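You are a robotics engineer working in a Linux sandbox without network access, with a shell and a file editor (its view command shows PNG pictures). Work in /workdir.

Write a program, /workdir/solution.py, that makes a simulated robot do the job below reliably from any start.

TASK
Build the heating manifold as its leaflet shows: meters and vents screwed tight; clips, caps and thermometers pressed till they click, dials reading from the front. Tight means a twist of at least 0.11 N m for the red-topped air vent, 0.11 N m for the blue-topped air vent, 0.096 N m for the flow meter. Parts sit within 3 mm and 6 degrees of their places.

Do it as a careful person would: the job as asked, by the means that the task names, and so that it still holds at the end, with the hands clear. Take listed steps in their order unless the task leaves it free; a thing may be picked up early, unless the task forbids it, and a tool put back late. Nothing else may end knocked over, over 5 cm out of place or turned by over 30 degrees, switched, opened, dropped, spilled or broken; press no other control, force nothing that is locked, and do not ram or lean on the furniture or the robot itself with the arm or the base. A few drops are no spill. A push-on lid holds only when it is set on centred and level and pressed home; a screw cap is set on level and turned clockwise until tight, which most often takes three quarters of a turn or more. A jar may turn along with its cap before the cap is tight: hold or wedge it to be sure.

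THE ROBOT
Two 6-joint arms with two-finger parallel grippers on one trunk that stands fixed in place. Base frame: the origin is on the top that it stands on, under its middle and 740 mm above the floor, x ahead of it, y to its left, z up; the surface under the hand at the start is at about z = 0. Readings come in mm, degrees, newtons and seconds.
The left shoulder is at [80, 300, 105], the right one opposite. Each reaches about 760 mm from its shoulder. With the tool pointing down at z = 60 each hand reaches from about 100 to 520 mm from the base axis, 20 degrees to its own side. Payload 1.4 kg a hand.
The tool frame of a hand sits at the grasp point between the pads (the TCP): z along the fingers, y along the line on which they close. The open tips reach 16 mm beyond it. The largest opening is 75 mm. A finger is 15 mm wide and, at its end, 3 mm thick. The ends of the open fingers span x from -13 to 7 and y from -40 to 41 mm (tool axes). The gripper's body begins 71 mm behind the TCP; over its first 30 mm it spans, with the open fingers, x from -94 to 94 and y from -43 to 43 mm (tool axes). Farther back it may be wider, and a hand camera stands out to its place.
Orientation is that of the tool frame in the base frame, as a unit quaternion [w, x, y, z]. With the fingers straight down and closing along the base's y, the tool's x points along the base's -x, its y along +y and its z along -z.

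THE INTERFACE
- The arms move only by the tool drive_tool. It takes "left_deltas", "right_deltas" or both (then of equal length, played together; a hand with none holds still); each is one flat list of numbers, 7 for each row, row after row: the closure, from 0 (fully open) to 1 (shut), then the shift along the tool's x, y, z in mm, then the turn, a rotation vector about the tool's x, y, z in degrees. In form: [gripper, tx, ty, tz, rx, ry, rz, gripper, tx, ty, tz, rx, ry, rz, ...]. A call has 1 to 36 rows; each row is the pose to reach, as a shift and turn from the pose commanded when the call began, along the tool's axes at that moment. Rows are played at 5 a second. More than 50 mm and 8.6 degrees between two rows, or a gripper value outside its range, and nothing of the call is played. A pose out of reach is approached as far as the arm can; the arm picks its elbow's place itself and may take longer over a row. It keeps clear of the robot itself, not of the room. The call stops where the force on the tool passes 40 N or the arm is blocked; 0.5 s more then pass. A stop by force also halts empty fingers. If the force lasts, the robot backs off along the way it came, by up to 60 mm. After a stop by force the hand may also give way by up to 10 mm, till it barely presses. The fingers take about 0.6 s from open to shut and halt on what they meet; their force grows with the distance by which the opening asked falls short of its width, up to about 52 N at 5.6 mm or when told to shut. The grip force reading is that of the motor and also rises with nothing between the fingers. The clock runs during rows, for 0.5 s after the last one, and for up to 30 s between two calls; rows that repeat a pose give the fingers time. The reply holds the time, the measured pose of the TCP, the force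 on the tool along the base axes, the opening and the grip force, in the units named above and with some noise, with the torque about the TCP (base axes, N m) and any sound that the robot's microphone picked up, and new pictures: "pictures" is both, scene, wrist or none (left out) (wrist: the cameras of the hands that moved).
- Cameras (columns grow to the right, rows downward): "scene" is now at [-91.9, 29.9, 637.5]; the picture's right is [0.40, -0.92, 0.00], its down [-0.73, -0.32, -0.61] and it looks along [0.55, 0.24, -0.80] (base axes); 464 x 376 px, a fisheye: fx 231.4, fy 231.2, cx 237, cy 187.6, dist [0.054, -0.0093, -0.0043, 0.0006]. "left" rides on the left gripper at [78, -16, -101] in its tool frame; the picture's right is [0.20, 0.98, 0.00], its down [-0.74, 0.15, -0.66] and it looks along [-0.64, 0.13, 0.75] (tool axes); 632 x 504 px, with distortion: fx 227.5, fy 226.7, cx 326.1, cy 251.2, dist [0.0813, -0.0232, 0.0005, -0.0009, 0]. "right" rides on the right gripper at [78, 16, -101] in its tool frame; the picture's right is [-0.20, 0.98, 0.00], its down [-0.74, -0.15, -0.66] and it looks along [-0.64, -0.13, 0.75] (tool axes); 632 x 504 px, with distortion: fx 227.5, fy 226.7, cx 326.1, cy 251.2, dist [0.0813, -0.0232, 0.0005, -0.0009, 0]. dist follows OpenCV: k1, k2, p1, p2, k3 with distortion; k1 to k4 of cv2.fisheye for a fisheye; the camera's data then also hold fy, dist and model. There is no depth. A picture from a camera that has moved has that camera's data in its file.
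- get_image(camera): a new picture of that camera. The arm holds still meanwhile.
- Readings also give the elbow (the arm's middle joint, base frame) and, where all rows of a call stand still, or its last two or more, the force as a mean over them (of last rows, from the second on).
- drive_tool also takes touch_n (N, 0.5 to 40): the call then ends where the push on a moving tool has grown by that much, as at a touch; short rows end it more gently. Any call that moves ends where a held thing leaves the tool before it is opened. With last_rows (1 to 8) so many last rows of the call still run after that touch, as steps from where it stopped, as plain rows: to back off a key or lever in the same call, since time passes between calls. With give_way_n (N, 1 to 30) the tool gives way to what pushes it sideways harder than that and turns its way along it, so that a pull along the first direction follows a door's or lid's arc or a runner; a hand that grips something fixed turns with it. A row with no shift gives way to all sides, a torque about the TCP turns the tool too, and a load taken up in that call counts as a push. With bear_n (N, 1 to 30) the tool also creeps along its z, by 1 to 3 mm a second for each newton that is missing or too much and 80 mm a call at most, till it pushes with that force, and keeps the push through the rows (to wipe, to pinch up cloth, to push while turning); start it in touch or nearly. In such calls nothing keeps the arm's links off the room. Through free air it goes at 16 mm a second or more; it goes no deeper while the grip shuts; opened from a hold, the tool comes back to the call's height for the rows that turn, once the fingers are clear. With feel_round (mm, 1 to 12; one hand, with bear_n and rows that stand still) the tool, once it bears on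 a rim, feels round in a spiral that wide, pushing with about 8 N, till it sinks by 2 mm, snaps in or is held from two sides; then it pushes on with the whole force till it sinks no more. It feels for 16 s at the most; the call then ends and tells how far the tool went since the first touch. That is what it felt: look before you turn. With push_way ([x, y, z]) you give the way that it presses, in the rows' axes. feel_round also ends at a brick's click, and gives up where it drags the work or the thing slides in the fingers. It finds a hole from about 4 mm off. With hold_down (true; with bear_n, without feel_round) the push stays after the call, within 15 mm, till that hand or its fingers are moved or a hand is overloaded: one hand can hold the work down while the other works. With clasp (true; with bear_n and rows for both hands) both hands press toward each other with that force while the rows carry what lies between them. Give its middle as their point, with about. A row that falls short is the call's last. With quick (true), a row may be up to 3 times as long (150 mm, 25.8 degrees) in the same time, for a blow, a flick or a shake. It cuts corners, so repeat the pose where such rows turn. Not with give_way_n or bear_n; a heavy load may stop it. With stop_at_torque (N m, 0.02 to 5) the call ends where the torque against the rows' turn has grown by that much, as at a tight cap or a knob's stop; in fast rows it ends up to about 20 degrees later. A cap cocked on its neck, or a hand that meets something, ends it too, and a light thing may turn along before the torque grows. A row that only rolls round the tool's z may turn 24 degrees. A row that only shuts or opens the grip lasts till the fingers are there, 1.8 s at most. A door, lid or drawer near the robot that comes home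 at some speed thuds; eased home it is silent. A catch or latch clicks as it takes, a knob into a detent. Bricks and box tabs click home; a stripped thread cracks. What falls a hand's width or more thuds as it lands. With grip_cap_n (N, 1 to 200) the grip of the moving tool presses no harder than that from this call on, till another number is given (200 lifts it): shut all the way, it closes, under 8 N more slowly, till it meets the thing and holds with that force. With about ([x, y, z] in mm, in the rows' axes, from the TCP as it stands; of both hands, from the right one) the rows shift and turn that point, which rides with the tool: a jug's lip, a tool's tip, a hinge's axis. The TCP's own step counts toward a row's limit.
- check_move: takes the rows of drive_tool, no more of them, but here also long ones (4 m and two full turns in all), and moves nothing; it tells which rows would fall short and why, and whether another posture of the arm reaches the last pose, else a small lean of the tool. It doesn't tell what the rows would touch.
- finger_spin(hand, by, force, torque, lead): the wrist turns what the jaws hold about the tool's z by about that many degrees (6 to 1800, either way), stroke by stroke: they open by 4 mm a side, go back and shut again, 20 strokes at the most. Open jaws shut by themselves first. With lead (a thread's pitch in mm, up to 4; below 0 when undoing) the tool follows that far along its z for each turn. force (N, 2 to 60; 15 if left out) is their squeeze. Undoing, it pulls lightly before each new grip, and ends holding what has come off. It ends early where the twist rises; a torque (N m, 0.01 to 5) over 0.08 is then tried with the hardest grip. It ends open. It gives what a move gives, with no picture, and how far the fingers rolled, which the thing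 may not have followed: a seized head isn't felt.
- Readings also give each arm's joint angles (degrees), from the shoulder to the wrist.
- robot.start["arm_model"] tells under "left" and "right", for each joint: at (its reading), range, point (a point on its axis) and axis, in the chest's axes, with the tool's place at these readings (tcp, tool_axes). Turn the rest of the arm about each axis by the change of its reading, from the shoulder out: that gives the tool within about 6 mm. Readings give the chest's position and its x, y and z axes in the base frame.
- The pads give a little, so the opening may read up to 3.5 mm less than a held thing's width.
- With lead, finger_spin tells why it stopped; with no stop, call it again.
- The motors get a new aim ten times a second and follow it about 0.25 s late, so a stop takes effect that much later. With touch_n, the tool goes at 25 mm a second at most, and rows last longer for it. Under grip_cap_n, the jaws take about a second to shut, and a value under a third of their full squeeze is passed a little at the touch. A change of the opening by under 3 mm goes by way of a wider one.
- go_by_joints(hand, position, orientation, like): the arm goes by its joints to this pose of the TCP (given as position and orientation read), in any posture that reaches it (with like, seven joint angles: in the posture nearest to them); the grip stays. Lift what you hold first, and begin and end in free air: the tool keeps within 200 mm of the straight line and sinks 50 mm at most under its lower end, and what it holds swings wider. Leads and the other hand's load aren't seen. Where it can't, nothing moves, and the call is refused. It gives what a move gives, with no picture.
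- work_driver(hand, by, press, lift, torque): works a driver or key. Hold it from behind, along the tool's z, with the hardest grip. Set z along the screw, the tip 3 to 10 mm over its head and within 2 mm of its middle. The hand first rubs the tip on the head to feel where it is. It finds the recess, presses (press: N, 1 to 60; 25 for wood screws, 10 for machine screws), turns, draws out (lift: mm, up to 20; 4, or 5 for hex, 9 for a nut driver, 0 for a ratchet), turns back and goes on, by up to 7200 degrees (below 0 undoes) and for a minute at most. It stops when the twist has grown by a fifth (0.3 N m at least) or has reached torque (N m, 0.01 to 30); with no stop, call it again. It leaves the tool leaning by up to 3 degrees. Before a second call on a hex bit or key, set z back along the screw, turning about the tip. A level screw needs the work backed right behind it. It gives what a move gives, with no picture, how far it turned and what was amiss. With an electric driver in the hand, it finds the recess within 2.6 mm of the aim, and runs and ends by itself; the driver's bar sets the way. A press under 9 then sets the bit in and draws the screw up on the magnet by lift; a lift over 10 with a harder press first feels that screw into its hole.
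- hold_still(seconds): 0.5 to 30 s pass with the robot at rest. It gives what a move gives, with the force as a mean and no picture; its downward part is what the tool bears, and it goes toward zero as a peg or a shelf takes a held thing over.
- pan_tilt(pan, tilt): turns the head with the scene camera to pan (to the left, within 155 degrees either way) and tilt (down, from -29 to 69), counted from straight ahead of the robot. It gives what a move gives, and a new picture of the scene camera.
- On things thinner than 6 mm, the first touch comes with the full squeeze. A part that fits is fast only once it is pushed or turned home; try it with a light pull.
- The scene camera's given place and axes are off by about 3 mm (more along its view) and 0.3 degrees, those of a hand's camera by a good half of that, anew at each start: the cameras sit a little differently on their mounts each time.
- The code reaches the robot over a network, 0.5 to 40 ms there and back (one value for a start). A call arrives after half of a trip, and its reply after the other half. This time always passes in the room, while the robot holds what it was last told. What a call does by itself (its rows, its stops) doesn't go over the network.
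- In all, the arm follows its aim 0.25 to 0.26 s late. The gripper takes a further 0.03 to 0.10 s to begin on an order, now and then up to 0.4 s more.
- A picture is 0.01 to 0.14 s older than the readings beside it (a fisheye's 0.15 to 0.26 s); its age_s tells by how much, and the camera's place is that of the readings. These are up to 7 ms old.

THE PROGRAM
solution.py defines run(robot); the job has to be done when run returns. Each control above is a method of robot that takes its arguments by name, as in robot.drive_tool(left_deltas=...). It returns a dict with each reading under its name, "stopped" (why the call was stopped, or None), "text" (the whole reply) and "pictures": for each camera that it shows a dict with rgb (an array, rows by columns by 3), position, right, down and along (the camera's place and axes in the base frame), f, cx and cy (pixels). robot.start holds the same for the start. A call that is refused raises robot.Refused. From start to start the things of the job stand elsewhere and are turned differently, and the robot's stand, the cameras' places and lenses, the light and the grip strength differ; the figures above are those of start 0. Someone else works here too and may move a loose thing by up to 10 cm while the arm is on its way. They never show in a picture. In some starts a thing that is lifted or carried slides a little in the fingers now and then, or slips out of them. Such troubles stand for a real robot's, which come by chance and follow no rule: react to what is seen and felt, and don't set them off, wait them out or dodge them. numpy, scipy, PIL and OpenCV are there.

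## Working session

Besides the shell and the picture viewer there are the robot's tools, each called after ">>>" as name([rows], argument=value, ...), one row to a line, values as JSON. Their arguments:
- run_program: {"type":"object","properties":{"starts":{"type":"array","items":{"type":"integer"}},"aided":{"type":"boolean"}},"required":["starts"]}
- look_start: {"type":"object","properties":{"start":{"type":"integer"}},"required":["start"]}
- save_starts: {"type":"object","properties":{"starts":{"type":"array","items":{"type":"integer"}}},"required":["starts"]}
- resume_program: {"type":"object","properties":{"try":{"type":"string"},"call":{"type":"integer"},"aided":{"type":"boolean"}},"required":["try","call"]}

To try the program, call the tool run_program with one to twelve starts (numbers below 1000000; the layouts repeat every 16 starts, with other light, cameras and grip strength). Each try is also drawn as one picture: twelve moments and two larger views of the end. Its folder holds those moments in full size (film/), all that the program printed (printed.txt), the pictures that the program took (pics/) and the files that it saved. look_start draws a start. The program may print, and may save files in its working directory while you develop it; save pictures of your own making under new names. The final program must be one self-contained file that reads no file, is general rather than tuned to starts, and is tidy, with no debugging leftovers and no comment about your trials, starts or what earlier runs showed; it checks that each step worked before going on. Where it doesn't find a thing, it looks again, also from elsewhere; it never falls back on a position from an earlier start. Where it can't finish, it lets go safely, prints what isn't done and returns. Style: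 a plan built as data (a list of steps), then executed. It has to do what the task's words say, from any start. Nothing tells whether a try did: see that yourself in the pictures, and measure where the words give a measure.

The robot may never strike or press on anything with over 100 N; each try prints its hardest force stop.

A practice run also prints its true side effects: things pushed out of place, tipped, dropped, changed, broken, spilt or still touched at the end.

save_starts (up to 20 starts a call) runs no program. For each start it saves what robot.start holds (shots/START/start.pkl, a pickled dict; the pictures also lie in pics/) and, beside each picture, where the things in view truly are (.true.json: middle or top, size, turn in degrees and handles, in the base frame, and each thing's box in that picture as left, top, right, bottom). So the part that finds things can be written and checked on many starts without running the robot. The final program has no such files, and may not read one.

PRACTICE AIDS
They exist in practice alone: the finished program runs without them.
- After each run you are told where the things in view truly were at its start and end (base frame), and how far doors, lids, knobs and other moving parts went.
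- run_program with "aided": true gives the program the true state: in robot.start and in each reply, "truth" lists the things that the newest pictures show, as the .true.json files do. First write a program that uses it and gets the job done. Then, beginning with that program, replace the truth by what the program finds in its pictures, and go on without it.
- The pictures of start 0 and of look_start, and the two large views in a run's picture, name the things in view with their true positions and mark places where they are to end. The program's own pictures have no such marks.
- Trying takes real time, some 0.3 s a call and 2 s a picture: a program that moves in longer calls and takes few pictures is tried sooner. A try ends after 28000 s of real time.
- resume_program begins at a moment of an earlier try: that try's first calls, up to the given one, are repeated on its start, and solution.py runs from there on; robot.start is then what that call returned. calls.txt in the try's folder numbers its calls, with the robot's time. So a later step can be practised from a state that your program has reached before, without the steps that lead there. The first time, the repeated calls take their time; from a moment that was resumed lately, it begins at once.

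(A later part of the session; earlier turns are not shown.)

```bash
cd /workdir; cat src/75_planning.py
```

```text
# ---------------------------------------------------------------------------
# Choosing grips and ways
# ---------------------------------------------------------------------------

PLAY, LIFT, STOPOVER = 12.0, 16.0, 14.0
STOPOVER_PLACES = [(200, 0), (200, 120), (200, -120), (330, 0), (220, -300), (220, 300), (330, -430), (330, 430)]
TUCKED = np.array([0, -12, 85, 62, 90, 0])
ARCHES = [(0, 3), (0, 6), (0.15, 6), (0, 12), (0.3, 12), (0.6, 8), (0.3, 22), (0.6, 22), (1, 0), (1, 15)]
JOINT_STRIDES = np.array([1.6, 1.6, 1.8, 4, 4, 6])


def finger_points():
    """Points on a finger whose inner face is at y = 0."""
    points = []
    for z in (16, 11, 5, -2, -10, -19, -28, -38, -50, -62):
        back, inner, outer = [np.interp(-z, -FINGER[:, 0], column) for column in FINGER.T[1:]]
        xs = np.linspace(back, FINGER_FRONT, int((FINGER_FRONT - back) / 9) + 2)
        points += [(x, outer, z) for x in xs] + [(x, inner, z) for x in xs[[0, -1]]]
    return np.array(points)


def body_points(sign):
    """Points on the palm, the camera and the wrist."""
    palm = itertools.product(np.linspace(-94, 8, 8), np.linspace(-44, 44, 7), (-70,))
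    rim = itertools.product((-94, 8), np.linspace(-44, 44, 5), (-88, -106))
    camera = itertools.product((62, 78, 94), np.array([-18, 0, 18]) - 16 * sign, (-85, -101, -119))
    bracket = itertools.product((25, 44), (-25, 0, 25), (-100, -125))
    wrist = [(36 * np.cos(a) - 44, 36 * np.sin(a), z) for a in np.arange(8) * np.pi / 4 for z in (-135, -165, -200)]
    return np.array([*palm, *rim, *camera, *bracket, *wrist], float)


FINGER_POINTS = finger_points()
BODY_POINTS = {sign: body_points(sign) for sign in (-1, 1)}


def spread_out(frames, points):
    return points @ np.swapaxes(frames[..., :3, :3], -1, -2) + frames[..., None, :3, 3]


def segment_distance(points, start, end):
    way = (end - start)[..., None, :]
    along = np.clip(((points - start[..., None, :]) * way).sum(-1) / (way * way).sum(-1), 0, 1)
    return norm(points - start[..., None, :] - along[..., None] * way)


def hand_margins(arm, room, frames, opening):
    """The least room that the fingertips, the fingers and the rest of the arm have at each pose."""
    finger = FINGER_POINTS + EY * opening / 2
    fingers = np.minimum(*[room.around(spread_out(frames, finger * [1, side, 1])) for side in (-1, 1)])
    tips = FINGER_POINTS[:, 2] > 0
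    points = spread_out(frames, BODY_POINTS[arm.sign])
    shoulder, elbow, end = arm.kin.skeleton(arm.model.reach(frames)[0])
    own = np.minimum(segment_distance(points[..., ::2, :], shoulder, elbow),
                     segment_distance(points[..., ::2, :], shoulder * 0 + arm.kin.base, shoulder)).min(-1) - 56
    across = unit(np.cross(end - shoulder, EZ))
    forearm = np.stack([elbow + (end - elbow) * t + across * y - EZ * 40 for t in (0, 0.4, 0.7, 1) for y in (-35, 0, 35)], -2)
    body = np.minimum(room.around(np.concatenate([points, forearm], -2)).min(-1), own)
    return np.stack([fingers[..., tips].min(-1), fingers[..., ~tips].min(-1), body], -1)


def crowding(margins):
    """What it costs to have so little room; infinite if the hand would touch."""
    cost = (np.array([2.0, 8.0, 24.0]) / np.maximum(margins, 0.5)).sum(-1)
    return np.where((margins >= [1, 2, 6]).all(-1), cost, np.inf)


def raised(frames, height):
    out = np.array(frames)
    out[..., 2, 3] += height
    return out


def withdrawn(arm, frames, rise):
    """The poses from which the hand comes down on these: above and behind them, leaning as the wrist needs."""
    out = raised(frames, rise)
    out[..., :3, 3] += 50 * unit(EZ - out[..., :3, 2])
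    lean = np.clip(arm.model.reach(out)[0][..., 3] - 82, 0, 15) * 1.5
    across = unit(np.cross(out[..., :3, 3] - arm.kin.base, EZ))
    out[..., :3, :3] = Rotation.from_rotvec(across * lean[..., None] * RAD).as_matrix() @ out[..., :3, :3]
    return out


def station_costs(arm, room, frames, opening, rise):
    """What it costs the arm to work at each of these poses, coming down the last rise mm straight."""
    stages = np.stack([frames, raised(frames, rise / 2), raised(frames, rise), withdrawn(arm, frames, rise)], 1)
    angles, spare = arm.model.reach(stages)
    spare = np.where(abs(angles[:, 0] - angles[:, -1]).max(-1) < 60, spare.min(1), 0)
    costs, able = np.full(len(frames), np.inf), spare > 2
    costs[able] = crowding(hand_margins(arm, room, stages[able], opening).min(1)) + 12 / spare[able]
    return costs


def grip_costs(arm, room, kind, frame, rise, holds=None):
    """For each grip of a part at this pose: its least cost, and the tool's pose for that."""
    holds = holds or kind.grips
    frames = frame @ kind.turns @ np.array([grip.frame for grip in holds])[:, None]
    widths = np.array([grip.width for grip in holds])
    costs = np.zeros(frames.shape[:2])
    for width in set(widths):
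        some = frames[widths == width]
        costs[widths == width] = station_costs(arm, room, some.reshape(-1, 4, 4), width + PLAY, rise).reshape(len(some), -1)
    costs += (frames[..., 2, 1] / 0.25) ** 2
    return costs.min(1), frames[np.arange(len(frames)), costs.argmin(1)]


def stopovers(room, part):
    """Poses at free places on the table in which a part may be set down, upright or lying as it does."""
    grid = np.array([(x, y, 0) for x in range(120, 560, 20) for y in range(-760, 761, 20)], float)
    bare = room.layers[..., -1] <= MARGINS[-1]
    ring = np.array([rot(EZ * a) @ EX * 25 for a in range(0, 360, 60)])
    grid = grid[bare[cells_of(grid[:, None] + ring)].all(1)]
    kind, frames = part.kind, []
    lying = max(kind.rests, key=lambda rest: ((rest @ kind.turns)[:, 2, :3] @ part.pose[2, :3]).max())
    for rest in [kind.rests[0]] + [lying] * (lying is not kind.rests[0]):
        for yaw in [0] if kind.round and abs(rest[2, 2]) > 0.95 else range(0, 360, 30 if kind in BARS else 45):
            frame = about_z(yaw) @ rest
            free = grid[bare[cells_of(grid[:, None] + apply(frame, kind.hull[::3]))].all(1)]
            spots = {tuple(free[norm(free[:, :2] - wish).argmin()]) for wish in STOPOVER_PLACES if len(free)}
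            frames += [pose(spot) @ frame for spot in sorted(spots)]
    return frames


@dataclass
class Transfer:
    """One carrying of a part: by which arm and grip, from which pose of the tool, to which pose of the part."""

    arm: Arm
    grip: Grip
    part: Thing
    start: np.ndarray
    goal: np.ndarray
    final: bool
    cost: float


def choose_transfer(arms, room, part, seat, rise, penalties):
    """The first transfer of the cheapest way of a part to its seat, with up to four stopovers."""
    kind = part.kind
    own = np.array([grip.cost + penalties.get(grip, 0) for grip in kind.grips])

    def costs(frame, height):
        return np.array([grip_costs(arm, room, kind, frame, height)[0] for arm in arms])

    start, tools = map(np.array, zip(*[grip_costs(arm, room, kind, part.pose, LIFT) for arm in arms]))
    start += own / 2 + np.array([[penalties.get(arm, 0)] for arm in arms])
    ends = [costs(seat, rise) + own]
    goals = [seat]
    if (start + ends[0]).min() > STOPOVER + 10:
        stops = stopovers(room, part)
        at = [costs(stop, LIFT) + own / 4 for stop in stops]
        for _ in range(4):
            onward = np.min(ends, 0)
            ends[1:] = [cost + (cost + onward).min() + STOPOVER for cost in at]
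        goals += stops
    totals = start + np.array(ends)
    goal, arm, grip = np.unravel_index(totals.argmin(), totals.shape)
    if np.isfinite(totals.min()):
        return Transfer(arms[arm], kind.grips[grip], part, tools[arm, grip], goals[goal], goal == 0, totals.min())


def choose_clearing(arms, room, part, places):
    """The cheapest transfer of a part to a stopover that is well away from these places."""
    transfers = []
    for arm in arms:
        start, tools = grip_costs(arm, room, part.kind, part.pose, LIFT)
        for stop in stopovers(room, part):
            costs = start + grip_costs(arm, room, part.kind, stop, LIFT)[0] + [grip.cost for grip in part.kind.grips]
            best = costs.argmin()
            if np.isfinite(costs[best]) and norm(np.array(places) - stop[:3, 3]).min() > 130:
                transfers.append(Transfer(arm, part.kind.grips[best], part, tools[best], stop, False, costs[best]))
    return min(transfers, key=lambda transfer: transfer.cost, default=None)


@dataclass
class Stroke:
    """A way to turn a part clockwise: by which arm and grip, from which pose of the tool and how far."""

    arm: Arm
    grip: Grip
    start: np.ndarray
    span: float
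    cost: float


def choose_stroke(arms, room, part, penalties):
    """The cheapest stroke in which the hand swings round a part's axis without meeting its neighbours."""
    kind, strokes = part.kind, []
    for arm, grip in itertools.product(arms, kind.grips):
        if grip.width == kind.grips[0].width and -30 <= grip.tilt <= 75 and grip.depth < 10:
            tools = pose(part.pose[:3, 3]) @ kind.turns @ grip.frame
            worst = costs = station_costs(arm, room, tools, grip.width + PLAY, 8)
            for count in range(1, 9):
                worst = np.maximum(worst, np.roll(costs, count))
                cost = worst.min() + grip.cost + 70 / count + penalties.get(grip, 0) + penalties.get(arm, 0)
                strokes.append(Stroke(arm, grip, tools[worst.argmin()], count * 15, cost))
    best = min(strokes, key=lambda stroke: stroke.cost)
    return best if np.isfinite(best.cost) else None


def free_way(arm, room, goal):
    """The corners of the shortest way through free air to these joint readings, over an arch if need be,
    and how much room that way lacks."""
    ends = [arm.angles, goal]
    places = np.array([arm.model.tool_pose(end)[:3, 3] for end in ends])
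    firsts, lasts = [[tuple(end), *map(tuple, arches(arm, end))] for end in ends]

    def length(start, end):
        return norm(np.subtract(end, start) / JOINT_STRIDES)

    @functools.cache
    def lack(start, end):
        if start == end:
            return 0.0
        frames = np.array([arm.model.tool_pose(angles) for angles in np.linspace(start, end, int(length(start, end)) + 2)])
        margins = hand_margins(arm, room, frames, arm.width).min(-1)
        if arm.held:
            load = spread_out(frames @ arm.in_hand, arm.held.kind.hull)
            margins = np.minimum(margins, room.around(load).min(-1))
        wanted = np.clip(norm(frames[:, None, :3, 3] - places).min(1) / 3, 1, 18)
        return (np.maximum(1 - margins / wanted, 0) ** 2).sum()

    ways = [[(firsts[0], first), (last, lasts[0]), (first, last)] for first in firsts for last in lasts]
    best = np.inf, None
    for legs in sorted(ways, key=lambda legs: sum(length(*leg) for leg in legs)):
        cost = sum(length(*leg) for leg in legs)
        for leg in legs:
            cost += 300 * lack(*leg) if cost < best[0] else 0
        best = min(best, (cost, legs), key=lambda way: way[0])
    return [*map(np.array, best[1][2]), goal], sum(lack(*leg) for leg in best[1])


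def arches(arm, angles):
    """Joint readings with the hand drawn in and raised, by more and more."""
    corners = [angles + tuck * (TUCKED - angles) * [0, 1, 1, 1, 1, 0] + lift * np.array([0, -1, 0, 1, 0, 0])
               for tuck, lift in ARCHES]
    return np.clip(corners, *(arm.kin.range + [4, -4]).T)
```

```bash
cd /workdir; cat src/70_finding.py
```

```text
# ---------------------------------------------------------------------------
# Finding the plate, the trays, the clutter and the parts
# ---------------------------------------------------------------------------


def from_above(view, layer, z):
    """A layer of a view's pixels laid on the cells at this height, and which of the cells it shows."""
    points = np.dstack([GRID[::2, ::2], np.full(GRID[::2, ::2].shape[:2], z)])
    pixels = view.picture.project(points)
    rays = unit(points - view.eye)
    shown = view.picture.inside(pixels) & (rays[..., 2] < -0.35) & (rays @ view.picture.pose[:3, 2] > 0.4)
    pixels = pixels.astype(np.float32)
    shown &= cv2.remap(np.uint8(view.masked), pixels, None, cv2.INTER_NEAREST) == 0
    maps = [cv2.remap(np.float32(layer), pixels, None, cv2.INTER_LINEAR) * shown, np.float32(shown)]
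    return [cv2.warpAffine(m, np.eye(2, 3) * 2, CELLS[::-1]) for m in maps]


def find_board(views, material, size, z, allowed):
    """The pose of a rectangle of this material on the table, with its middle in an allowed cell."""
    evidence = sum(from_above(view, np.clip(view.likes[material] - view.likes[TABLE], -SURE, SURE), z)[0]
                   for view in views)
    local = np.stack(np.mgrid[-110:111, -110:111], -1) * CELL
    best = -np.inf, None
    for yaw in np.arange(-36, 37, 1.5):
        beyond = (abs(local @ rot(EZ * yaw)[:2, :2]) - np.array(size) / 2).max(-1)
        kernel = np.float32(np.where(beyond > 0, -1.0 * (beyond < 16), np.where(beyond > -16, 1, 0.3)))
        scores = np.where(allowed, cv2.filter2D(evidence, -1, kernel), -np.inf)
        cell = np.unravel_index(scores.argmax(), CELLS)
        best = max(best, (scores[cell], level_pose(*GRID[cell], 0, yaw)), key=lambda found: found[0])
    return best[1]


def find_kit(world, views):
    """Finds the plate ahead of the robot, the bars' tray on its left and the small parts' tray on its right."""
    x, y = GRID.transpose(2, 0, 1)
    ahead = (x > 140) & (x < 560)
    world.plate = Thing(PLATE_SHAPE, find_board(views, SLATE, PLATE_SIZE, PLATE_TOP, ahead & (abs(y) < 450)))
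    for side, (size, holes) in zip((1, -1), TRAYS):
        beside = ahead & (abs(y - world.plate.pose[1, 3] - side * 340) < 120)
        frame = find_board(views, WOOD, size, TRAY_TOP, beside)
        world.trays.append(Thing(tray_shape(*size, holes), frame, holes=holes))
    for thing in world.things:
        world.mark(thing, [8, 8, 2.5])


def disc(radius):
    return cv2.getStructuringElement(cv2.MORPH_ELLIPSE, (2 * int(radius / CELL) + 1,) * 2)


def map_clutter(world, views):
    """Whatever is neither bare table nor the kit, nor as small as a part, is kept clear of."""
    for view in views:
        table = cv2.medianBlur(np.uint8(view.likes[TABLE] > view.likes[1:].max(0)), 5)
        world.bare |= from_above(view, table, 0)[0] > 0.5
    world.bare |= cv2.dilate(np.uint8(world.heights(clutter=False) > 0), disc(6)) > 0
    bare = cv2.morphologyEx(np.uint8(world.bare), cv2.MORPH_OPEN, disc(4))
    _, patches, sizes, _ = cv2.connectedComponentsWithStats(1 - cv2.morphologyEx(bare, cv2.MORPH_CLOSE, disc(22)))
    bare = (patches == 0) | (sizes[patches, cv2.CC_STAT_AREA] * CELL ** 2 < 6000)
    x, y = apply(inv(world.plate.pose), np.dstack([GRID, np.zeros(CELLS)]))[..., :2].transpose(2, 0, 1)
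    heap = np.minimum(50 + 1.5 * CELL * cv2.distanceTransform(np.uint8(~bare), cv2.DIST_L2, 3), 100)
    leaflet = 3 * (x - np.maximum.accumulate(np.where(bare, x, 0))) * (x > 100) * (abs(y) < 290)
    wall = 400 * (GRID[..., 0] > np.percentile(GRID[bare][:, 0], 99))
    world.clutter = np.float32(np.max([heap, np.minimum(leaflet, 400), wall], 0) * ~bare)
    for place, radius, height in (((0, 0), 55, 600), ((60, 300), 60, 160), ((60, -300), 60, 160)):
        world.clutter[norm(GRID - place) < radius] = height
    islands = cv2.connectedComponents(cv2.morphologyEx(np.uint8(world.clutter > 0), cv2.MORPH_OPEN, disc(50)))[1]
    world.field = ~np.isin(islands, islands[0, 0]) & (world.clutter <= 100)


def poses_of(kind):
    """The ways in which a part may rest, each at some turns about the vertical."""
    yaws = np.arange(0, 180 if kind is CLIP else 360, min(30, 900 / kind.radius))
    return [about_z(yaw) @ rest for rest in kind.rests for yaw in ([0] if Thing((), rest, kind).spun else yaws)]


def lattice(reach, step):
    line = np.arange(-reach, reach + 0.01, step)
    return np.array([(x, y, 0) for x in line for y in line])


COARSE, MEDIUM, FINE = lattice(21, 3), lattice(10, 2), lattice(3, 1)


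@dataclass(eq=False)
class Guess:
    """A part that may rest at this level, and how much of the views it would explain."""

    gain: float = -np.inf
    part: Thing = None
    level: float = 0.0
    support: float = 0.0
    merit: float = 0.0


def best_of(guesses):
    return max(guesses, key=lambda guess: guess.gain, default=Guess())


def redness(vent, views):
    """How much better these views show a vent with a red top than with a blue one."""
    red, blue = [sum(view.gains(Thing(kind.shape, vent.pose, kind))[0, 0] for view in views) for kind in VENTS]
    return red - blue


class Search:
    """Explains the odd patches in some views by parts that rest on the table, the trays or the plate."""

    def __init__(self, world):
        self.world, self.views, self.fresh, self.doubtful, self.demand = world, [], [], [], 1.0
        self.holes = np.array([apply(tray.pose, (x, y, 0)) for tray in world.trays for x, y, _ in tray.holes])
        self.ground = np.zeros(CELLS)

    def add(self, views):
        """Takes in new views and looks in them for the parts that are missing: plain ones first, then doubtful ones."""
        world = self.world
        self.ground = np.where(world.field, 0.0, -1.0)
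        for board, top in [(world.plate, PLATE_TOP)] + [(tray, TRAY_TOP) for tray in world.trays]:
            self.ground[board.tops()[:2]] = top
        for view in views:
            view.reset(world.things, cv2.erode(np.uint8(world.field), disc(4)) > 0)
        self.views, self.fresh = self.views + views, views
        sunk = [Guess(0, Thing(INSERT.shape, pose(hole + EZ * (TRAY_TOP - INSERT.sink)), INSERT), TRAY_TOP - INSERT.sink)
                for hole in self.holes]
        for among in (BARS, KINDS[2:]):
            for material in (RED, BLUE, BLACK, BRASS):
                for view, pixel in itertools.islice(self.signs(material), 30):
                    kinds = [kind for kind in self.wanted() if kind in among and material in kind.signs]
                    if not kinds:
                        break
                    self.judge([guess for kind in kinds for guess in self.explain(view, pixel, material, kind)], 0.25)
            again = [guess for guess in self.doubtful + sunk if guess.part.kind in among]
            self.doubtful = [guess for guess in self.doubtful if guess.part.kind not in among]
            for guess in sorted(again, key=lambda guess: -guess.merit):
                if guess.part.kind in self.wanted():
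                    self.judge([self.polish(guess, self.clearest(guess.part))])

    def wanted(self):
        """The kinds to look for. A lying vent may hide its top, so of two loose ones either may be the red one."""
        missing = self.world.missing()
        either = set(VENTS) & set(missing) and not any(part.fitted for part in self.world.parts if part.kind in VENTS)
        return [kind for kind in KINDS if kind in missing or kind in VENTS and either]

    def signs(self, material):
        """Odd patches in the fresh views, the largest first, and no more than three for one place."""
        patches = [(radius, view, pixel) for view in self.fresh for pixel, radius in zip(*view.patches(material))]
        rays = []
        for radius, view, pixel in sorted(patches, key=lambda patch: -patch[0]):
            ray = np.vstack([view.picture.on_level(pixel, z) for z in range(10, 71, 6)])
            plausible = 1.5 < radius / view.scale(ray[3]) < 25 and view.odd(material, *pixel)
            if plausible and sum(norm(ray - other).min() < 9 for other in rays) < 3:
                rays.append(ray)
                yield view, pixel

    def clearest(self, part):
        """The views that show a part from nearest by."""
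        points = apply(part.pose, part.kind.middle + np.outer((-110, 0, 110) if part.kind in BARS else 0, EX))
        scales = [sum(map(view.shows, points)) for view in self.views]
        return [self.views[i] for i in np.argsort(scales)[:-5:-1] if scales[i]]

    def shifted(self, part, level, views, shifts):
        """The best of some shifts of a part, among those at which something bears it at this level."""
        places = (part.pose[:3, 3] if part.upright else part.middle) + shifts
        if self.world.askew(part.kind):
            shifts = shifts[self.ground[cells_of(places)] >= 0]
        elif level in (0, PLATE_TOP, TRAY_TOP):
            shifts = shifts[self.ground[cells_of(places)] == level]
        else:
            shifts = shifts[norm((places[:, None] - self.holes)[..., :2]).min(1) < 2.5]
        if not len(shifts) or not views:
            return Guess()
        gains = sum(view.gains(part, shifts)[0] for view in views) * (0.9 + 0.1 * part.pose[2, 2])
        return Guess(gains.max(), Thing(part.shape, moved(part.pose, shifts[gains.argmax()]), part.kind), level)

    def explain(self, view, pixel, material, kind):
        """The best guesses at a part of this kind whose sign is at this pixel."""
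        tries = {}
        for frame in poses_of(kind):
            sign = apply(frame, kind.signs[material])
            for level in {0, PLATE_TOP, TRAY_TOP, TRAY_TOP - kind.sink * (frame[2, 2] > 0.95)}:
                part = Thing(kind.shape, moved(frame, view.picture.on_level(pixel, level + sign[2])[0] - sign), kind)
                guess = self.shifted(part, level, [view], COARSE)
                facing = frame[:2, 0] > 0 if kind in BARS else [abs(frame[2, 2]) < 0.95 and frame[0, 2] > 0]
                ways = (level, *frame[2, :3].round(), *facing)
                tries[ways] = best_of([guess, tries.get(ways, Guess())])
        tries = sorted((guess for guess in tries.values() if guess.gain > 0), key=lambda guess: -guess.gain)
        tries = tries[:4] + [guess for guess in tries[4:] if guess.part.upright][:2]
        views = self.clearest(tries[0].part) if tries else []
        return [self.polish(guess, self.clearest(guess.part) if kind in BARS else views) for guess in tries]

    def polish(self, guess, views):
        best = self.shifted(guess.part, guess.level, views, MEDIUM)
        for step in (1, 0.4, 0) if best.part and not best.part.spun else (0,) * bool(best.part):
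            part = best.part
            for yaw in np.unique([-step, step]) * min(12, 400 / part.kind.radius):
                frame = pose(part.middle) @ about_z(yaw) @ pose(-part.middle) @ part.pose
                best = best_of([best, self.shifted(Thing(part.shape, frame, part.kind), best.level, views, FINE)])
        return best

    def overlap(self, part, others):
        """The share of a part that would reach into other parts."""
        x, y, _ = part.tops()
        taken = np.zeros(CELLS, bool)
        for other in others:
            taken[other.tops()[:2]] = True
        return taken[x, y].sum() / max(len(x), 1)

    def assess(self, guess):
        """Rates a guess by how far its colours and, from near enough, its outline are confirmed."""
        part, views = guess.part, self.clearest(guess.part)
        gains = np.array([view.gains(part)[:, 0] for view in views] + [(0, 30)])
        share = gains[:, 0].sum() / gains[:, 1].sum()
        if share < 0.22 or self.overlap(part, self.world.parts) > 0.25:
            return
        fits = [(0, part.pose)]
        for i in np.argsort(-gains[:-1, 1])[:2]:
            if views[i].scale(part.middle) > 0.45:
                part.pose = fits[0][1]
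                fits.append((self.world.sight(views[i].picture, part, 1.5, views[i].robot), part.pose))
        guess.support, part.pose = max(fits, key=lambda one: one[0])
        if guess.support > 0.2 or len(fits) == 1:
            guess.merit = max(share + guess.support - 0.22 * self.world.missed(part), 0.1)
        trace("offer", part, (self.demand, share), guess.support)

    def judge(self, guesses, extra=0.0):
        """Takes the best of some guesses into the world, or keeps it as doubtful. A part most likely stands upright."""
        best = best_of(guesses)
        guesses = [guess for guess in guesses if guess.gain > max(0.6 * best.gain, 0)]
        upright = best_of([guess for guess in guesses if guess.part.upright and guess.part.kind is best.part.kind])
        guesses = [guess for guess in dict.fromkeys([best, upright]) if guess.gain > 0]
        for guess in guesses:
            self.assess(guess)
        bonus = 1 if not guesses or self.world.askew(best.part.kind) else 1.15
        best = max(guesses, key=lambda guess: guess.merit * (bonus if guess is upright else 1), default=best)
        if best.support > 0.38 * self.demand and best.merit > self.demand + extra:
            self.accept(best.part)
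        elif best.merit:
            rivals = [old for old in self.doubtful if norm(best.part.middle - old.part.middle) < 10]
            self.doubtful = [old for old in self.doubtful if old not in rivals]
            self.doubtful.append(max([best, *rivals], key=lambda one: one.merit))

    def accept(self, part):
        """Adds a part to the world, in place of any that were mistaken for pieces of it."""
        world = self.world
        for other in world.parts[:]:
            if part.kind in BARS and not world.askew(part.kind) and self.overlap(other, [part]) > 0.15:
                world.parts.remove(other)
                self.fresh = self.views
        world.parts.append(part)
        vents = [vent for vent in world.parts if vent.kind in VENTS and not vent.fitted]
        if part in vents and len(vents) == 2:
            for vent, kind in zip(sorted(vents, key=lambda vent: -redness(vent, self.clearest(vent))), VENTS):
                vent.kind, vent.shape = kind, kind.shape
        for view in self.views:
            view.draw(part)

    def interest(self, overview):
        """How much a closer look is worth at each cell: where the overview is odd or blind, and at doubtful parts."""
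        odd = cv2.medianBlur(np.uint8((overview.best - overview.expected > 20) & ~overview.taken), 3)
        odd, shown = from_above(overview, odd, 12)
        interest = cv2.dilate(odd, disc(10)) + 0.1 * (1.1 - shown)
        for guess in self.doubtful:
            interest += 3 * (norm(GRID - guess.part.middle[:2]) < 16)
        return interest * (self.ground >= 0) * (GRID[..., 0] > 0)
```

```bash
cd /workdir; cat src/65_world.py src/60_arm.py
```

```text
# ---------------------------------------------------------------------------
# What is where, and how much room there is around it
# ---------------------------------------------------------------------------

PLANAR = np.eye(6)[:, [0, 1, 5]]
CELL, CORNER, CELLS = 2.0, np.array([-240.0, -900.0]), (560, 930)
GRID = np.stack(np.meshgrid(*[np.arange(n) * CELL + c for n, c in zip(CELLS, CORNER)], indexing="ij"), -1)
MARGINS = np.array([1, 2, 4, 6, 9, 13, 18, 24])


def level_pose(x, y, z, yaw):
    return pose((x, y, z), rot(EZ * yaw))


def cells_of(points):
    cells = np.clip(np.rint((points[..., :2] - CORNER) / CELL).astype(int), 0, np.array(CELLS) - 1)
    return cells[..., 0], cells[..., 1]


class Thing(Body):
    """A part, the plate or a tray. One that serves as a landmark has its place in the estimate."""

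    def __init__(self, shape, frame, kind=None, holes=()):
        super().__init__(shape, frame)
        self.kind, self.holes = kind, holes
        self.index, self.fitted, self.relief = None, False, (None, None)

    @property
    def middle(self):
        return apply(self.pose, self.kind.middle)

    @property
    def upright(self):
        return self.pose[2, 2] > 0.95

    @property
    def spun(self):
        """Whether its outline stays the same as it turns about the vertical."""
        return (self.kind.round or self.kind in DIALS) and abs(self.pose[2, 2]) > 0.95

    def place(self):
        return np.r_[self.pose[:2, 3], heading(self.pose[:, 0])]

    def tops(self):
        """The cells that it covers and its height over them."""
        if self.relief[0] is None or abs(apply(self.relief[0], np.eye(3) * 150) - apply(self.pose, np.eye(3) * 150)).max() > 0.5:
            outline = self.edges(EZ * 1e4)[0]
            xs, ys = [np.arange(cell.min(), cell.max() + 1) for cell in cells_of(outline)]
            grid = np.stack(np.meshgrid(xs, ys, indexing="ij"), -1).reshape(-1, 2)
            eye = np.r_[outline.mean(0)[:2], 1e5]
            rays = unit(np.c_[grid * CELL + CORNER, np.zeros(len(grid))] - eye)
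            depth = cast([self], eye, rays)[0]
            hit = np.isfinite(depth)
            self.relief = self.pose, (grid[hit, 0], grid[hit, 1], eye[2] + depth[hit] * rays[hit, 2])
        return self.relief[1]


class Room:
    """A map of heights, swollen by each of the margins."""

    def __init__(self, heights):
        self.heights = heights
        layers = []
        for margin in MARGINS:
            kernel = cv2.getStructuringElement(cv2.MORPH_ELLIPSE, (2 * int(margin / CELL) + 1,) * 2)
            layers.append(cv2.dilate(heights, kernel) + np.float32(margin))
        self.layers = np.stack(layers, -1)

    def around(self, points):
        """The margin that each point keeps."""
        return np.r_[0, MARGINS][(points[..., 2:] > self.layers[cells_of(points)]).sum(-1)]


class World:
    """The things on the table."""

    def __init__(self):
        self.estimate = Estimate()
        self.plate, self.trays, self.parts, self.searching = None, [], [], True
        self.clutter = np.float32(np.where(GRID[..., 0] > 500, 400, 0))
        self.misses, self.lost, self.last_seen = [], set(), None
        self.bare, self.field = np.zeros(CELLS, bool), np.zeros(CELLS, bool)

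    @property
    def things(self):
        return [thing for thing in [self.plate, *self.trays, *self.parts] if thing and not thing.held]

    def missing(self):
        return [kind for kind in KINDS if sum(part.kind is kind for part in self.parts) < kind.count]

    def lose(self, part, in_vain=False):
        """Forgets where a part is."""
        self.parts.remove(part)
        self.lost.add(part.kind)
        self.last_seen = part.middle
        self.misses += [part] * in_vain

    def askew(self, kind):
        """Whether such a part may lie across other things, as a bar that has fallen."""
        return kind in BARS and kind in self.lost

    def missed(self, part):
        """How often such a part was gone for in vain at this place."""
        near = [miss for miss in self.misses if miss.kind is part.kind and norm(miss.middle - part.middle) < 20]
        return sum(part.kind in BARS or miss.upright == part.upright and norm(miss.middle - part.middle) < 8 for miss in near)

    def room(self, without=()):
        """The room for the arms. During a search, a part may stand anywhere."""
        return Room(np.maximum(self.heights(without), np.float32(70 * self.searching)))

    def heights(self, without=(), clutter=True):
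        heights = self.clutter * clutter
        for thing in self.things:
            if thing not in without:
                x, y, z = thing.tops()
                heights[x, y] = np.maximum(heights[x, y], z)
        return heights

    def mark(self, thing, spread):
        """Makes a landmark of a thing, known to within this spread of x, y and yaw."""
        if thing.index is None:
            thing.index = self.estimate.add(thing.place(), spread)
        self.estimate.reset(thing.index, thing.place(), spread)

    def sync(self):
        for thing in self.things:
            if thing.index is not None:
                x, y, yaw = self.estimate.mean[thing.index]
                thing.pose = level_pose(x, y, thing.pose[2, 3], yaw)

    def locate(self, picture, camera, hand=()):
        """Lays the landmarks on the picture, and learns from that where they and the camera are."""
        estimate = self.estimate
        marks = [thing for thing in self.things if thing.index is not None]
        others = [thing for thing in self.things if thing.index is None] + list(hand)
        picture.pose = camera.camera_pose()

        def jacobian():
            return np.vstack([camera.camera_jacobian()] + [np.eye(len(estimate.mean))[m.index] for m in marks])

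        cov = jacobian() @ estimate.cov @ jacobian().T * 2 + 1e-6 * np.eye(6 + 3 * len(marks))
        bounds = [0, *range(6, len(cov) + 1, 3)]
        roots = [np.linalg.cholesky(cov[a:b, a:b]) for a, b in zip(bounds, bounds[1:])]
        state, gained, support, weight = fit(picture, marks, others, roots[0], [PLANAR @ r for r in roots[1:]])
        good = support @ weight > max(25, 0.3 * weight.sum())
        if good:
            root = block_diag(*roots)
            beyond = root @ (np.linalg.solve(gained + 1e-4 * np.eye(len(state)), gained @ state + state) - state)
            eye, places = picture.pose, [m.place() for m in marks]

            def measure():
                errors = [wrap(place - estimate.mean[m.index]) for place, m in zip(places, marks)]
                return jacobian(), np.concatenate([twist_to(camera.camera_pose(), eye), *errors]) + beyond

            estimate.update(measure, np.linalg.inv(root).T @ gained @ np.linalg.inv(root) / 4)
        self.sync()
        picture.pose = camera.camera_pose()
        return good

    def measure(self, picture, part, spread, hand):
        """Fits a part to the picture within a spread, and tells how well its edges were met."""
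        others = [thing for thing in self.things if thing is not part] + hand
        support = fit(picture, [part], others, None, [spread])[2][0]
        if part.kind in DIALS and angle_between(picture.pose[:3, 3] - part.middle, part.pose[:3, 2]) < 65:
            part.pose = part.pose @ about_z(dial_spin(picture, part))
        return support

    def sight(self, picture, part, spread, hand):
        """The same for a part that rests on something, which is level unless the picture tells otherwise."""
        turning = 0 if part.spun else spread * 40 / part.kind.radius
        fits = [(self.measure(picture, part, PLANAR * [spread, spread, turning], hand), part.pose)]
        for scale in (1, 3) if self.askew(part.kind) else ():
            axes = np.array([part.pose[:3, 0], unit(np.cross(EZ, part.pose[:3, 0])), EZ])
            free = np.c_[np.eye(6, 3) * [2, 2, 3], screws(part.middle, axes, part.pose[:3, 3]) * [3, 1.3, 0.5]]
            fits.append((self.measure(picture, part, free * scale, hand) - 0.015 * scale, part.pose))
        support, part.pose = max(fits, key=lambda one: one[0])
        return support


# ---------------------------------------------------------------------------
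# Moving an arm
# ---------------------------------------------------------------------------

FULL_OPENING = 75.0


def between(start, end, stride, turn=8.0):
    """Poses on the straight way from start to end, at most stride mm and turn degrees apart."""
    twist = twist_to(start, end)
    count = int(max(norm(twist[:3]) / stride, norm(twist[3:]) / turn)) + 1
    return [moved(start, twist * (i + 1) / count) for i in range(count)]


class Arm:
    """One arm. Paths are lists of joint readings; poses are where the tool truly is."""

    STICK = np.array([0.18, 0.4, 0.35, 0.25, 0.15, 0.3])
    DRAG = np.array([0.1, 0.2, 0.25, 0.25, 0.1, 0.15])
    SPRINGS = np.array([80, 80, 80, 10, 10, 10]) * RAD

    def __init__(self, robot, side, estimate):
        self.robot, self.side, self.sign = robot, side, 1 if side == "left" else -1
        self.model = ArmModel(robot.start, side, estimate)
        self.kin = self.model.kin
        self.opening, self.heard = FULL_OPENING, ""
        self.held, self.grip, self.in_hand = None, None, np.eye(4)
        self.parking = pose((130, 550 * self.sign, 200), rot(EZ * 75 * self.sign) @ rot(-EY * 20) @ DOWN)
        self.note(robot.start)
        self.aim = self.angles

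    @property
    def pose(self):
        return self.model.tool_pose(self.angles)

    @property
    def parked(self):
        return norm(twist_to(self.pose, self.parking)[:3]) < 30

    def note(self, reply):
        self.angles = self.kin.exact(read_pose(reply, self.side))
        self.width = reply[self.side + "_gripper_width"]
        self.reply, self.heard = reply, self.heard + " " + str(reply.get("heard", ""))

    def send(self, aims, **options):
        """Plays a row for each aim, and more where they lie far apart. Tells whether all were played."""
        frames = [self.kin.forward(aim)[0] for aim in [self.aim, *aims]]
        rows = [frame for a, b in zip(frames, frames[1:]) for frame in between(a, b, 49, 8.5)]
        closure, origin = float(np.clip(1 - self.opening / FULL_OPENING, 0, 1)), frames[0]
        for first in range(0, len(rows), 36):
            steps = inv(origin) @ np.array(rows[first:first + 36])
            deltas = [float(x) for step in steps for x in (closure, *step[:3, 3], *rotvec(step[:3, :3]))]
            self.note(self.robot.drive_tool(**{self.side + "_deltas": deltas}, **options))
            if self.reply["stopped"] or "out of reach" in self.reply["text"]:
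                self.aim = self.angles
                return False
            origin = origin @ steps[-1]
        self.aim = aims[-1]
        return True

    def led(self, path):
        """The aims for a path: each joint's aim runs ahead by what its friction holds back."""
        aims, last = [], self.angles
        for angles in path:
            moving = abs(angles - last) > 0.25
            self.model.sense = np.where(moving, np.sign(angles - last), self.model.sense)
            last = np.where(moving, angles, last)
            aims.append(angles + self.DRAG * self.model.sense * (last != self.angles))
        return aims

    def paced(self, corners, stride=42.0, turn=7.2):
        """A path through these joint readings, in rows that ease in and out."""
        corners = [self.angles, *corners]
        fine = np.vstack([np.linspace(a, b, 12, endpoint=False) for a, b in zip(corners, corners[1:])] + corners[-1:])
        poses = [self.kin.forward(angles)[0] for angles in fine]
        steps = np.array([twist_to(a, b) for a, b in zip(poses, poses[1:])])
        marks = np.r_[0, np.cumsum(np.maximum(norm(steps[:, :3]) / stride, norm(steps[:, 3:]) / turn) + 1e-6)]
        count = int(np.ceil(marks[-1] + 1))
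        speeds = np.minimum(1, 0.5 * np.minimum(np.arange(count) + 1, count - np.arange(count)))
        wanted = np.cumsum(speeds) / speeds.sum() * marks[-1]
        return list(np.stack([np.interp(wanted, marks, joint) for joint in fine.T], 1))

    def follow(self, path, rest=1, **options):
        """Follows a path; tells whether it got to the end."""
        return self.send(self.led(path + path[-1:] * rest), **options)

    def arrive(self, path):
        """Follows a path and shakes the joints free at its end, so that they come to rest at their aims."""
        done = self.send(self.led(path) + [path[-1] + self.STICK * k for k in (2, -1.8, 1.5, -1.2, 0.9, -0.5, 0, 0)])
        self.aim = self.angles
        return done

    def line(self, goal, stride=15.0, start=None):
        return [self.model.angles_for(frame) for frame in between(self.pose if start is None else start, goal, stride, 6)]

    def come_down(self, goal, height, within):
        """Comes straight down on a pose from this height, and once or twice more if it ends beside it."""
        aim = goal
        for _ in range(3):
            above = raised(aim, height)
            self.follow(self.line(above) + self.line(aim, max(2.5, height / 4), above), 0)
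            error = twist_to(self.pose, goal)
            trace("came", error)
            if norm(error[:3] * [1, 1, 0.3]) < within:
                break
            aim, height = moved(aim, 0.7 * error), 6

    def pushing(self, angles, point, force):
        """By how much the aims must lie beyond these readings for the tool to push with this force."""
        _, points, axes = self.kin.forward(angles)
        return (np.cross(axes, point - points) @ force) / 1000 / self.SPRINGS

    def open_to(self, opening, **options):
        self.opening = opening
        self.send([self.aim] * 2, **options)

    def ease(self):
        """Stops pressing on what it touches."""
        self.send([(self.aim + self.angles) / 2, self.angles])

    def withdraw(self, rise):
        """Goes straight up, and then on to where the hand is clear and has a view of the place."""
        above = raised(self.pose, rise)
        return self.follow(self.line(above, 7) + self.line(withdrawn(self, above, 0), 20, above))

    def bodies(self):
        fingers = [Body(FINGER_SHAPES[s], self.pose @ pose(EY * s * self.width / 2), True) for s in (-1, 1)]
        return fingers + [Body(PALM_SHAPE, self.pose, True)]

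    def links(self):
        points = self.kin.forward(self.angles + self.model.slack(self.angles))[1]
        joints = [self.kin.base, *points[1:4], apply(self.pose, (-44, 0, -150))]
        return [Body([Lathe([(0, -40, HAND), (50, -40, HAND), (50, norm(b - a) + 30, HAND), (0, norm(b - a) + 30, HAND)],
                            a, unit(b - a))], np.eye(4)) for a, b in zip(joints, joints[1:])]

    def camera_pose(self):
        return self.model.camera_pose(self.angles)

    def camera_jacobian(self):
        return self.model.camera_jacobian(self.angles)

    def picture(self):
        return Picture(self.robot.get_image(camera=self.side)["pictures"][self.side])


class Head:
    """The scene camera."""

    def __init__(self, estimate):
        self.estimate, self.error = estimate, estimate.add(np.zeros(6), [3, 3, 4, 0.3, 0.3, 0.3])
        self.given = np.eye(4)

    def take(self, reply):
        picture = Picture(reply["pictures"]["scene"])
        self.given = picture.given
        return picture

    def camera_pose(self):
        return moved(self.given, self.estimate.mean[self.error])

    def camera_jacobian(self):
        return np.eye(len(self.estimate.mean))[self.error]
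```

```bash
cd /workdir; cat src/30_models.py; cat dev/drop.py dev/d5.py dev/full.py; cat dev/dbg.py
```

```text
# ---------------------------------------------------------------------------
# The kit and the hand, as shapes with their origin at the foot
# ---------------------------------------------------------------------------

PLATE_SIZE, PLATE_TOP, TRAY_TOP, DIAL_TOP = (190, 290), 7.8, 17.0, 33.0


def plate_shape():
    solids = [box((-95, 95), (-145, 145), (0, 7.8), SLATE, 5.1), box((-92.6, -79.4), (-55, 55), (7.8, 8), WHITE)]
    for y in (-85, 85):
        solids.append(box((-77.6, 77.6), (y - 13.8, y + 13.8), (7.8, 19.5), STEEL, 3.5))
    for x, colour in ((48, RED), (-48, BLUE)):
        solids.append(box((x - 12, x + 12), (108, 138), (7.8, 8), colour))
        for side in (-1, 1):
            solids.append(Lathe([(17.3, 7.8, WHITE), (17.3, 22.5, WHITE), (14, 20.5, WHITE), (14, 7.8, WHITE)],
                                (x, side * 50, 0)))
            solids.append(box((x - 16.6, x + 16.6), (side * 76.3, side * 93.7), (19.5, 30), BLACK))
            solids += [box((x + a * 16.8, x + a * 25.1), (side * 85 + b * 11.7, side * 85 + b * 13.8),
                           (19.5, 29.4), STEEL, 2) for a in (-1, 1) for b in (-1, 1)]
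    return solids


def tray_shape(length, width, holes):
    xs, ys = (-length / 2, length / 2), (-width / 2, width / 2)
    solids = [box(xs, ys, (TRAY_TOP - 0.1, TRAY_TOP), WOOD, 6.1), box(xs, ys, (0, TRAY_TOP - 0.1), BARK, 6.1)]
    return solids + [Lathe([(r, TRAY_TOP + 0.05, BARK), (0, TRAY_TOP + 0.05, BARK)], (x, y, 0))
                     for x, y, r in holes]


def tube(outer, inner, low, high, x, floor=51.1):
    return Lathe([(outer, low, BRASS), (outer, high, BRASS), (inner, high, BRASS), (inner, floor, BRASS),
                  (0, floor, BRASS)], (x, 0, 0))


def bar_shape(colour):
    solids = [beam((-104.5, 104.5), 16, 35, 2.5, STEEL), beam((-136.4, -105), 16, 35, 2.5, BRASS),
              beam((105, 136.4), 16, 35, 2.5, BRASS), beam((-139, -136.4), 16, 35, 2.5, colour),
              Lathe([(16.7, 139, colour), (16.7, 147.5, colour), (0, 147.5, colour)], (0, 0, 35), -EX),
              Lathe([(12.5, 136.4, BRASS), (12.5, 144.7, BRASS), (0, 144.7, BRASS)], (0, 0, 35), EX),
              box((-55, 55), (-16.2, -15), (28, 42), colour), tube(8.6, 6, 51, 74, -121), tube(10.3, 7.3, 51, 61, 121)]
    for x in (-50, 0, 50):
        solids.append(Lathe([(0, 0, BRASS), (11, 0, BRASS), (11, 19, BRASS)], (x, 0, 0)))
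        if colour == RED:
            solids.append(tube(12, 8.3, 51, 61, x))
        else:
            solids += [Lathe([(16, 51, BRASS), (16, 57, BRASS), (12.6, 57, BRASS)], (x, 0, 0)), tube(12.6, 9, 57, 66, x)]
    return solids


def clip_shape():
    bridge = [(x, side * y, z) for x in (-9, 9) for side in (-1, 1) for y, z in ((22.4, 44.7), (19.2, 49.8))]
    return [Hull(bridge, BLACK)] + [box((-9, 9), (side * 17.8, side * 22.4), (0, 44.7), BLACK) for side in (-1, 1)]


def vent_shape(colour):
    return [Lathe([(0, 0, BRASS), (5.5, 0, BRASS), (5.5, 8, BRASS), (9.4, 8, BRASS), (9.4, 14.6, BRASS),
                   (13.9, 17.6, BRASS), (13.9, 48, BRASS), (12.3, 49.2, colour), (12.3, 51.7, colour),
                   (4.4, 51.7, colour), (4.4, 58.7, colour), (0, 58.7, colour)])]


def dial_shape(colour):
    return [Lathe([(0, 0, BRASS), (4.5, 0, BRASS), (4.5, 21, colour), (19.9, 21, colour), (19.9, DIAL_TOP, colour),
                   (17.5, DIAL_TOP, WHITE), (0, DIAL_TOP, WHITE)])]


METER_SHAPE = [Lathe([(0, 0, BRASS), (6.7, 0, BRASS), (6.7, 7.8, BRASS), (9.8, 7.8, BRASS), (9.8, 14.4, RED),
                      (10.8, 14.4, RED), (10.8, 27.5, RED), (6.6, 27.5, WHITE), (6.6, 54.6, WHITE), (5.5, 57.1, WHITE),
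                      (0, 57.1, WHITE)])]
INSERT_SHAPE = [Lathe([(0, 0, BRASS), (7.6, 0, BRASS), (7.6, 10.9, BRASS), (9.2, 10.9, BRASS), (9.2, 22.3, BRASS),
                       (4, 22.3, STEEL), (1.7, 23, STEEL), (1.7, 28.4, STEEL), (0, 28.4, STEEL)])]
CAP_SHAPE = [Lathe([(0, 0, BLUE), (16, 0, BLUE), (16, 24.9, BLUE), (13.6, 29.7, BLUE), (0, 29.7, BLUE)])]

# Holes in the trays: x, y and radius.
BAR_HOLES = [(x, y, 12.5) for x in (-50, 0, 50) for y in (0, 80)] + [(x, -78, 5.5) for x in (-50, 50)]
PART_HOLES = [(x, y, 8.4) for x in (-30, 35) for y in (93, 31, -31)] + [(x, -93, 6.5) for x in (35, 102)]
PLATE_SHAPE = plate_shape()
TRAYS = [((300, 230), BAR_HOLES), ((280, 250), PART_HOLES)]

# A finger by its sections: z, the x of its back edge, and the y of its inner and outer face.
FINGER = np.array([(16, -4, 0, 2.8), (-15, -31, 0.3, 8), (-38, -52, 1.6, 16), (-62, -94, 3, 24), (-75, -94, 3, 24)])
FINGER_FRONT = 6.7


def finger_shape(side):
    corners = [[(x, side * y, z) for x in (back, FINGER_FRONT) for y in (inner, outer)]
               for z, back, inner, outer in FINGER]
    return [Hull(a + b, HAND) for a, b in zip(corners, corners[1:])]


FINGER_SHAPES = {side: finger_shape(side) for side in (-1, 1)}
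PALM_SHAPE = [box((-94, 8), (-45, 45), (-105, -70), HAND), Lathe([(32, -200, HAND), (32, -105, HAND)], (-44, 0, 0))]
# dev only: lets a bar fall on purpose somewhere on its way, then runs the first two steps
_rng=np.random.default_rng(start_number());_which=BARS[start_number()%2];_state={'done':False}
_travel=Scout.travel
def _droptravel(self,arm,goal,then=None):
    if arm.held and arm.held.kind is _which and not _state['done']:
        _state['done']=True
        path=arm.paced(free_way(arm,self.world.room(),arm.model.angles_for(goal))[0])
        k=int(_rng.integers(3,max(4,int(len(path)*.75))));aims=arm.led(path[:k+3])
        arm.send(aims[:k]);arm.opening=45;arm.send(aims[k:]);arm.open_to(0)
        trace('DROPPED',k,len(path),arm.pose[:3,3],[(t['centre'],t['yaw'],t.get('tilt')) for t in TAP[0].last_truth if _which.name.split()[0] in t['name'] and 'manifold' in t['name']])
        raise Trouble('dropped')
    _travel(self,arm,goal,then)
Scout.travel=_droptravel
del PLAN[2:]
_fin=Fitter.finish
def _finish(self):
    _fin(self);self.overview();trace("DIALS",[(t["centre"],t.get("tilt")) for t in TAP[0].last_truth if "thermo" in t["name"]])
Fitter.finish=_finish
ATTEMPTS=6
from d2 import *
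def check(f,n0=None):
    V,W=loadviews(f);s=int(f.split('start')[1].split('/')[0])
    n0=n0 or [i for i,v in enumerate(V) if v.picture.fisheye][-1]+1
    t=time.time();V,W,S=redo(f,n0,False)
    U=survey_truth(s);m=np.array([t['centre'] for t in U if t['name']=='flow meter'])
    G=W.plate.pose@inv(level_pose(m[0,0]-65,m[:,1].max()+217,0,0));bad=[]
    for p in W.parts:
        if p.kind in DIALS or p.kind in BARS: continue
        u=min(U,key=lambda t:norm(apply(G,t['centre'])-p.middle));d=norm(apply(G,u['centre'])-p.middle)
        nm=u['name'].replace('-topped air','').replace('bar clip','clip')
        if d>6 or nm!=p.kind.name or bool(u.get('tilt'))==p.upright: bad.append((p.kind.name,p.middle.round(),p.upright,nm,round(d)))
    print(f.split('/')[-3],'%.0fs'%(time.time()-t),bad,flush=True)
if __name__=='__main__':
    for f in sys.argv[1:]: check(f)
_run=run
_co=Fitter.carry_out
def _carry(self,step):
    trace('####',PLAN.index(step),step,'t=%d'%TAP[0].t)
    _co(self,step);checkpoint(self)
Fitter.carry_out=_carry
def run(robot):
    TAP[0]=Tap(robot)
    try: _run(TAP[0])
    except Exception:
        import traceback;trace('CRASH',traceback.format_exc());raise
    finally:
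        import resource;trace('END t=%d cpu=%d mem=%d'%(TAP[0].t,time.process_time(),resource.getrusage(0).ru_maxrss//1024));save_log()
import pickle, os, sys, time, io, glob
np.set_printoptions(suppress=True,precision=2,linewidth=200)
class Tap:
    def __init__(s,r,n=0):
        s.r=r;s.start=r.start;s.Refused=r.Refused;s.n=n;s.log=[];s.truth={};s.t=0;s.pics=0
        s.see(r.start)
    def see(s,r):
        if 'time' in r: s.t=r['time']
        if r.get('truth'): s.last_truth=r['truth']
    def __getattr__(s,name):
        if name in ("last_truth","G"): raise AttributeError(name)
        f=getattr(s.r,name)
        def call(**k):
            r=f(**k);s.n+=1;s.see(r)
            s.log.append((s.n,name,k,{a:b for a,b in r.items() if a!='pictures'}))
            extra=[l for l in r['text'].split('\n') if l and not any(l.startswith(p) for p in ('time','left_','right_','chest','head pan','left joints','right joints','truth','stop','heard: snap'))]
            if (extra or r['stopped']) and name not in('get_image','pan_tilt'): trace('  #',(r['stopped'] or '').replace('; the commanded pose is now the measured one','')[:110],' / '.join(extra)[:160])
            return r
        return call
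TAP=[None];TR=open('trace.txt','w')
def trace(*a):
    def f(x):
        if isinstance(x,(float,np.floating)): return '%.2f'%x
        if isinstance(x,np.ndarray): return '['+' '.join('%.1f'%v for v in x.ravel())+']'
        return str(x)
    print(TAP[0].n if TAP[0] else '',*map(f,a),file=TR,flush=True)
_G=globals()
def _statics():
    d={}
    for k in KINDS:
        d['k'+k.name]=k;d['s'+k.name]=k.shape
        for i,g in enumerate(k.grips): d['g%s%d'%(k.name,i)]=g
    for n,v in list(_G.items()):
        if isinstance(v,type) and v.__module__==Thing.__module__: d['c'+n]=v
    for i,st in enumerate(PLAN): d['step%d'%i]=st
    d['plate']=PLATE_SHAPE;d['robot']=TAP[0]
    for s in (-1,1): d['f%d'%s]=FINGER_SHAPES[s]
    d['palm']=PALM_SHAPE
    return d
def _blank(c): return c.__new__(c)
def dump(o,path):
    ids={id(v):k for k,v in _statics().items() if v is not None};ids[id(_blank)]='blank'
    class P(pickle.Pickler):
        def persistent_id(s,x): return ids.get(id(x))
    P(open(path,'wb')).dump(o)
def undump(path):
    d=_statics()
    class U(pickle.Unpickler):
        def persistent_load(s,k): return d[k]
    import gzip
    return U((gzip.open if path.endswith('.gz') else open)(path,'rb')).load()
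def checkpoint(H):
    import gzip,shutil
    dump(H,'state.tmp')
    with open('state.tmp','rb') as a,gzip.open('state_%d.pkl.gz'%TAP[0].n,'wb',1) as b: shutil.copyfileobj(a,b)
    os.remove('state.tmp');trace('checkpoint')
def save_log():
    pickle.dump(TAP[0].log,open('log.pkl','wb'))
def snap(name,pic,bodies,others=()):
    os.makedirs('snaps',exist_ok=True)
    import copy
    p=copy.copy(pic);p.smooth=None
    dump((p,[(b.shape,b.pose,b.held) for b in bodies],[(b.shape,b.pose,b.held) for b in others]),'snaps/%04d_%s.pkl'%(TAP[0].n,name))
def survey_truth(start):
    d=glob.glob('/workdir/runs/00[89]_start%d'%(start%16))[0];L=pickle.load(open(d+'/log.pkl','rb'));st=pickle.load(open(d+'/start.pkl','rb'))
    U=[]
    for r in [st]+L:
        for t in r.get('truth',[]):
            if not any(u['name']==t['name'] and norm(np.array(u['centre'])-t['centre'])<9 for u in U): U.append(t)
    return U
def start_number(): return int(os.getcwd().split('start')[-1])
def keep_views(search):
    if os.environ.get('NOKEEP'): return
    os.makedirs('views',exist_ok=True)
    import copy
    out=[]
    for v in search.views:
        p=copy.copy(v.picture);p.smooth=None;out.append((p,[(b.shape,b.pose,b.held) for b in v.robot]))
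    W=search.world
    dump((out,W),'views/%04d.pkl'%TAP[0].n)
_trace=trace
def trace(*a):
    if a and a[0]=='offer':
        if a[3]>.3 and (a[3]<.55 or a[2][1]<.5): _trace('   offer',a[1].kind.name,a[1].middle.round(),'' if a[1].upright else 'lying',a[2][1],a[3],'ACC' if a[3]+a[2][1]>a[2][0] else '')
    else: _trace(*a)
def true_error(H,part,seat):
    """truth of the nearest like thing, relative to the seat (in the true plate's frame)"""
    T=TAP[0]
    if not hasattr(T,'last_truth') or 'last_truth' not in T.__dict__: return ''
    if 'G' not in T.__dict__:
        m=np.array([t['centre'] for t in survey_truth(start_number()) if t['name']=='flow meter'])
        T.G=H.world.plate.pose@inv(level_pose(m[0,0]-65,m[:,1].max()+217,0,0))
    key={'thermometer':'thermometer'}.get(part.kind.name.split()[-1],part.kind.name.split()[-1])
    c=[t for t in T.last_truth if key in t['name'] and norm(apply(T.G,t['centre'])-part.middle)<30]
    if not c: return 'T?'
    t=c[0];p=apply(T.G,t['centre'])-apply(seat,part.kind.middle*[1,1,0])
    return 'T[%.0f %.0f %.0f yaw %.0f tilt %s]'%(p[0],p[1],t.get('foot_top_z',[t['centre'][2]])[0]-seat[2,3],wrap(t['yaw']+heading(T.G[:,0])-heading(seat[:,0])),t.get('tilt'))
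```

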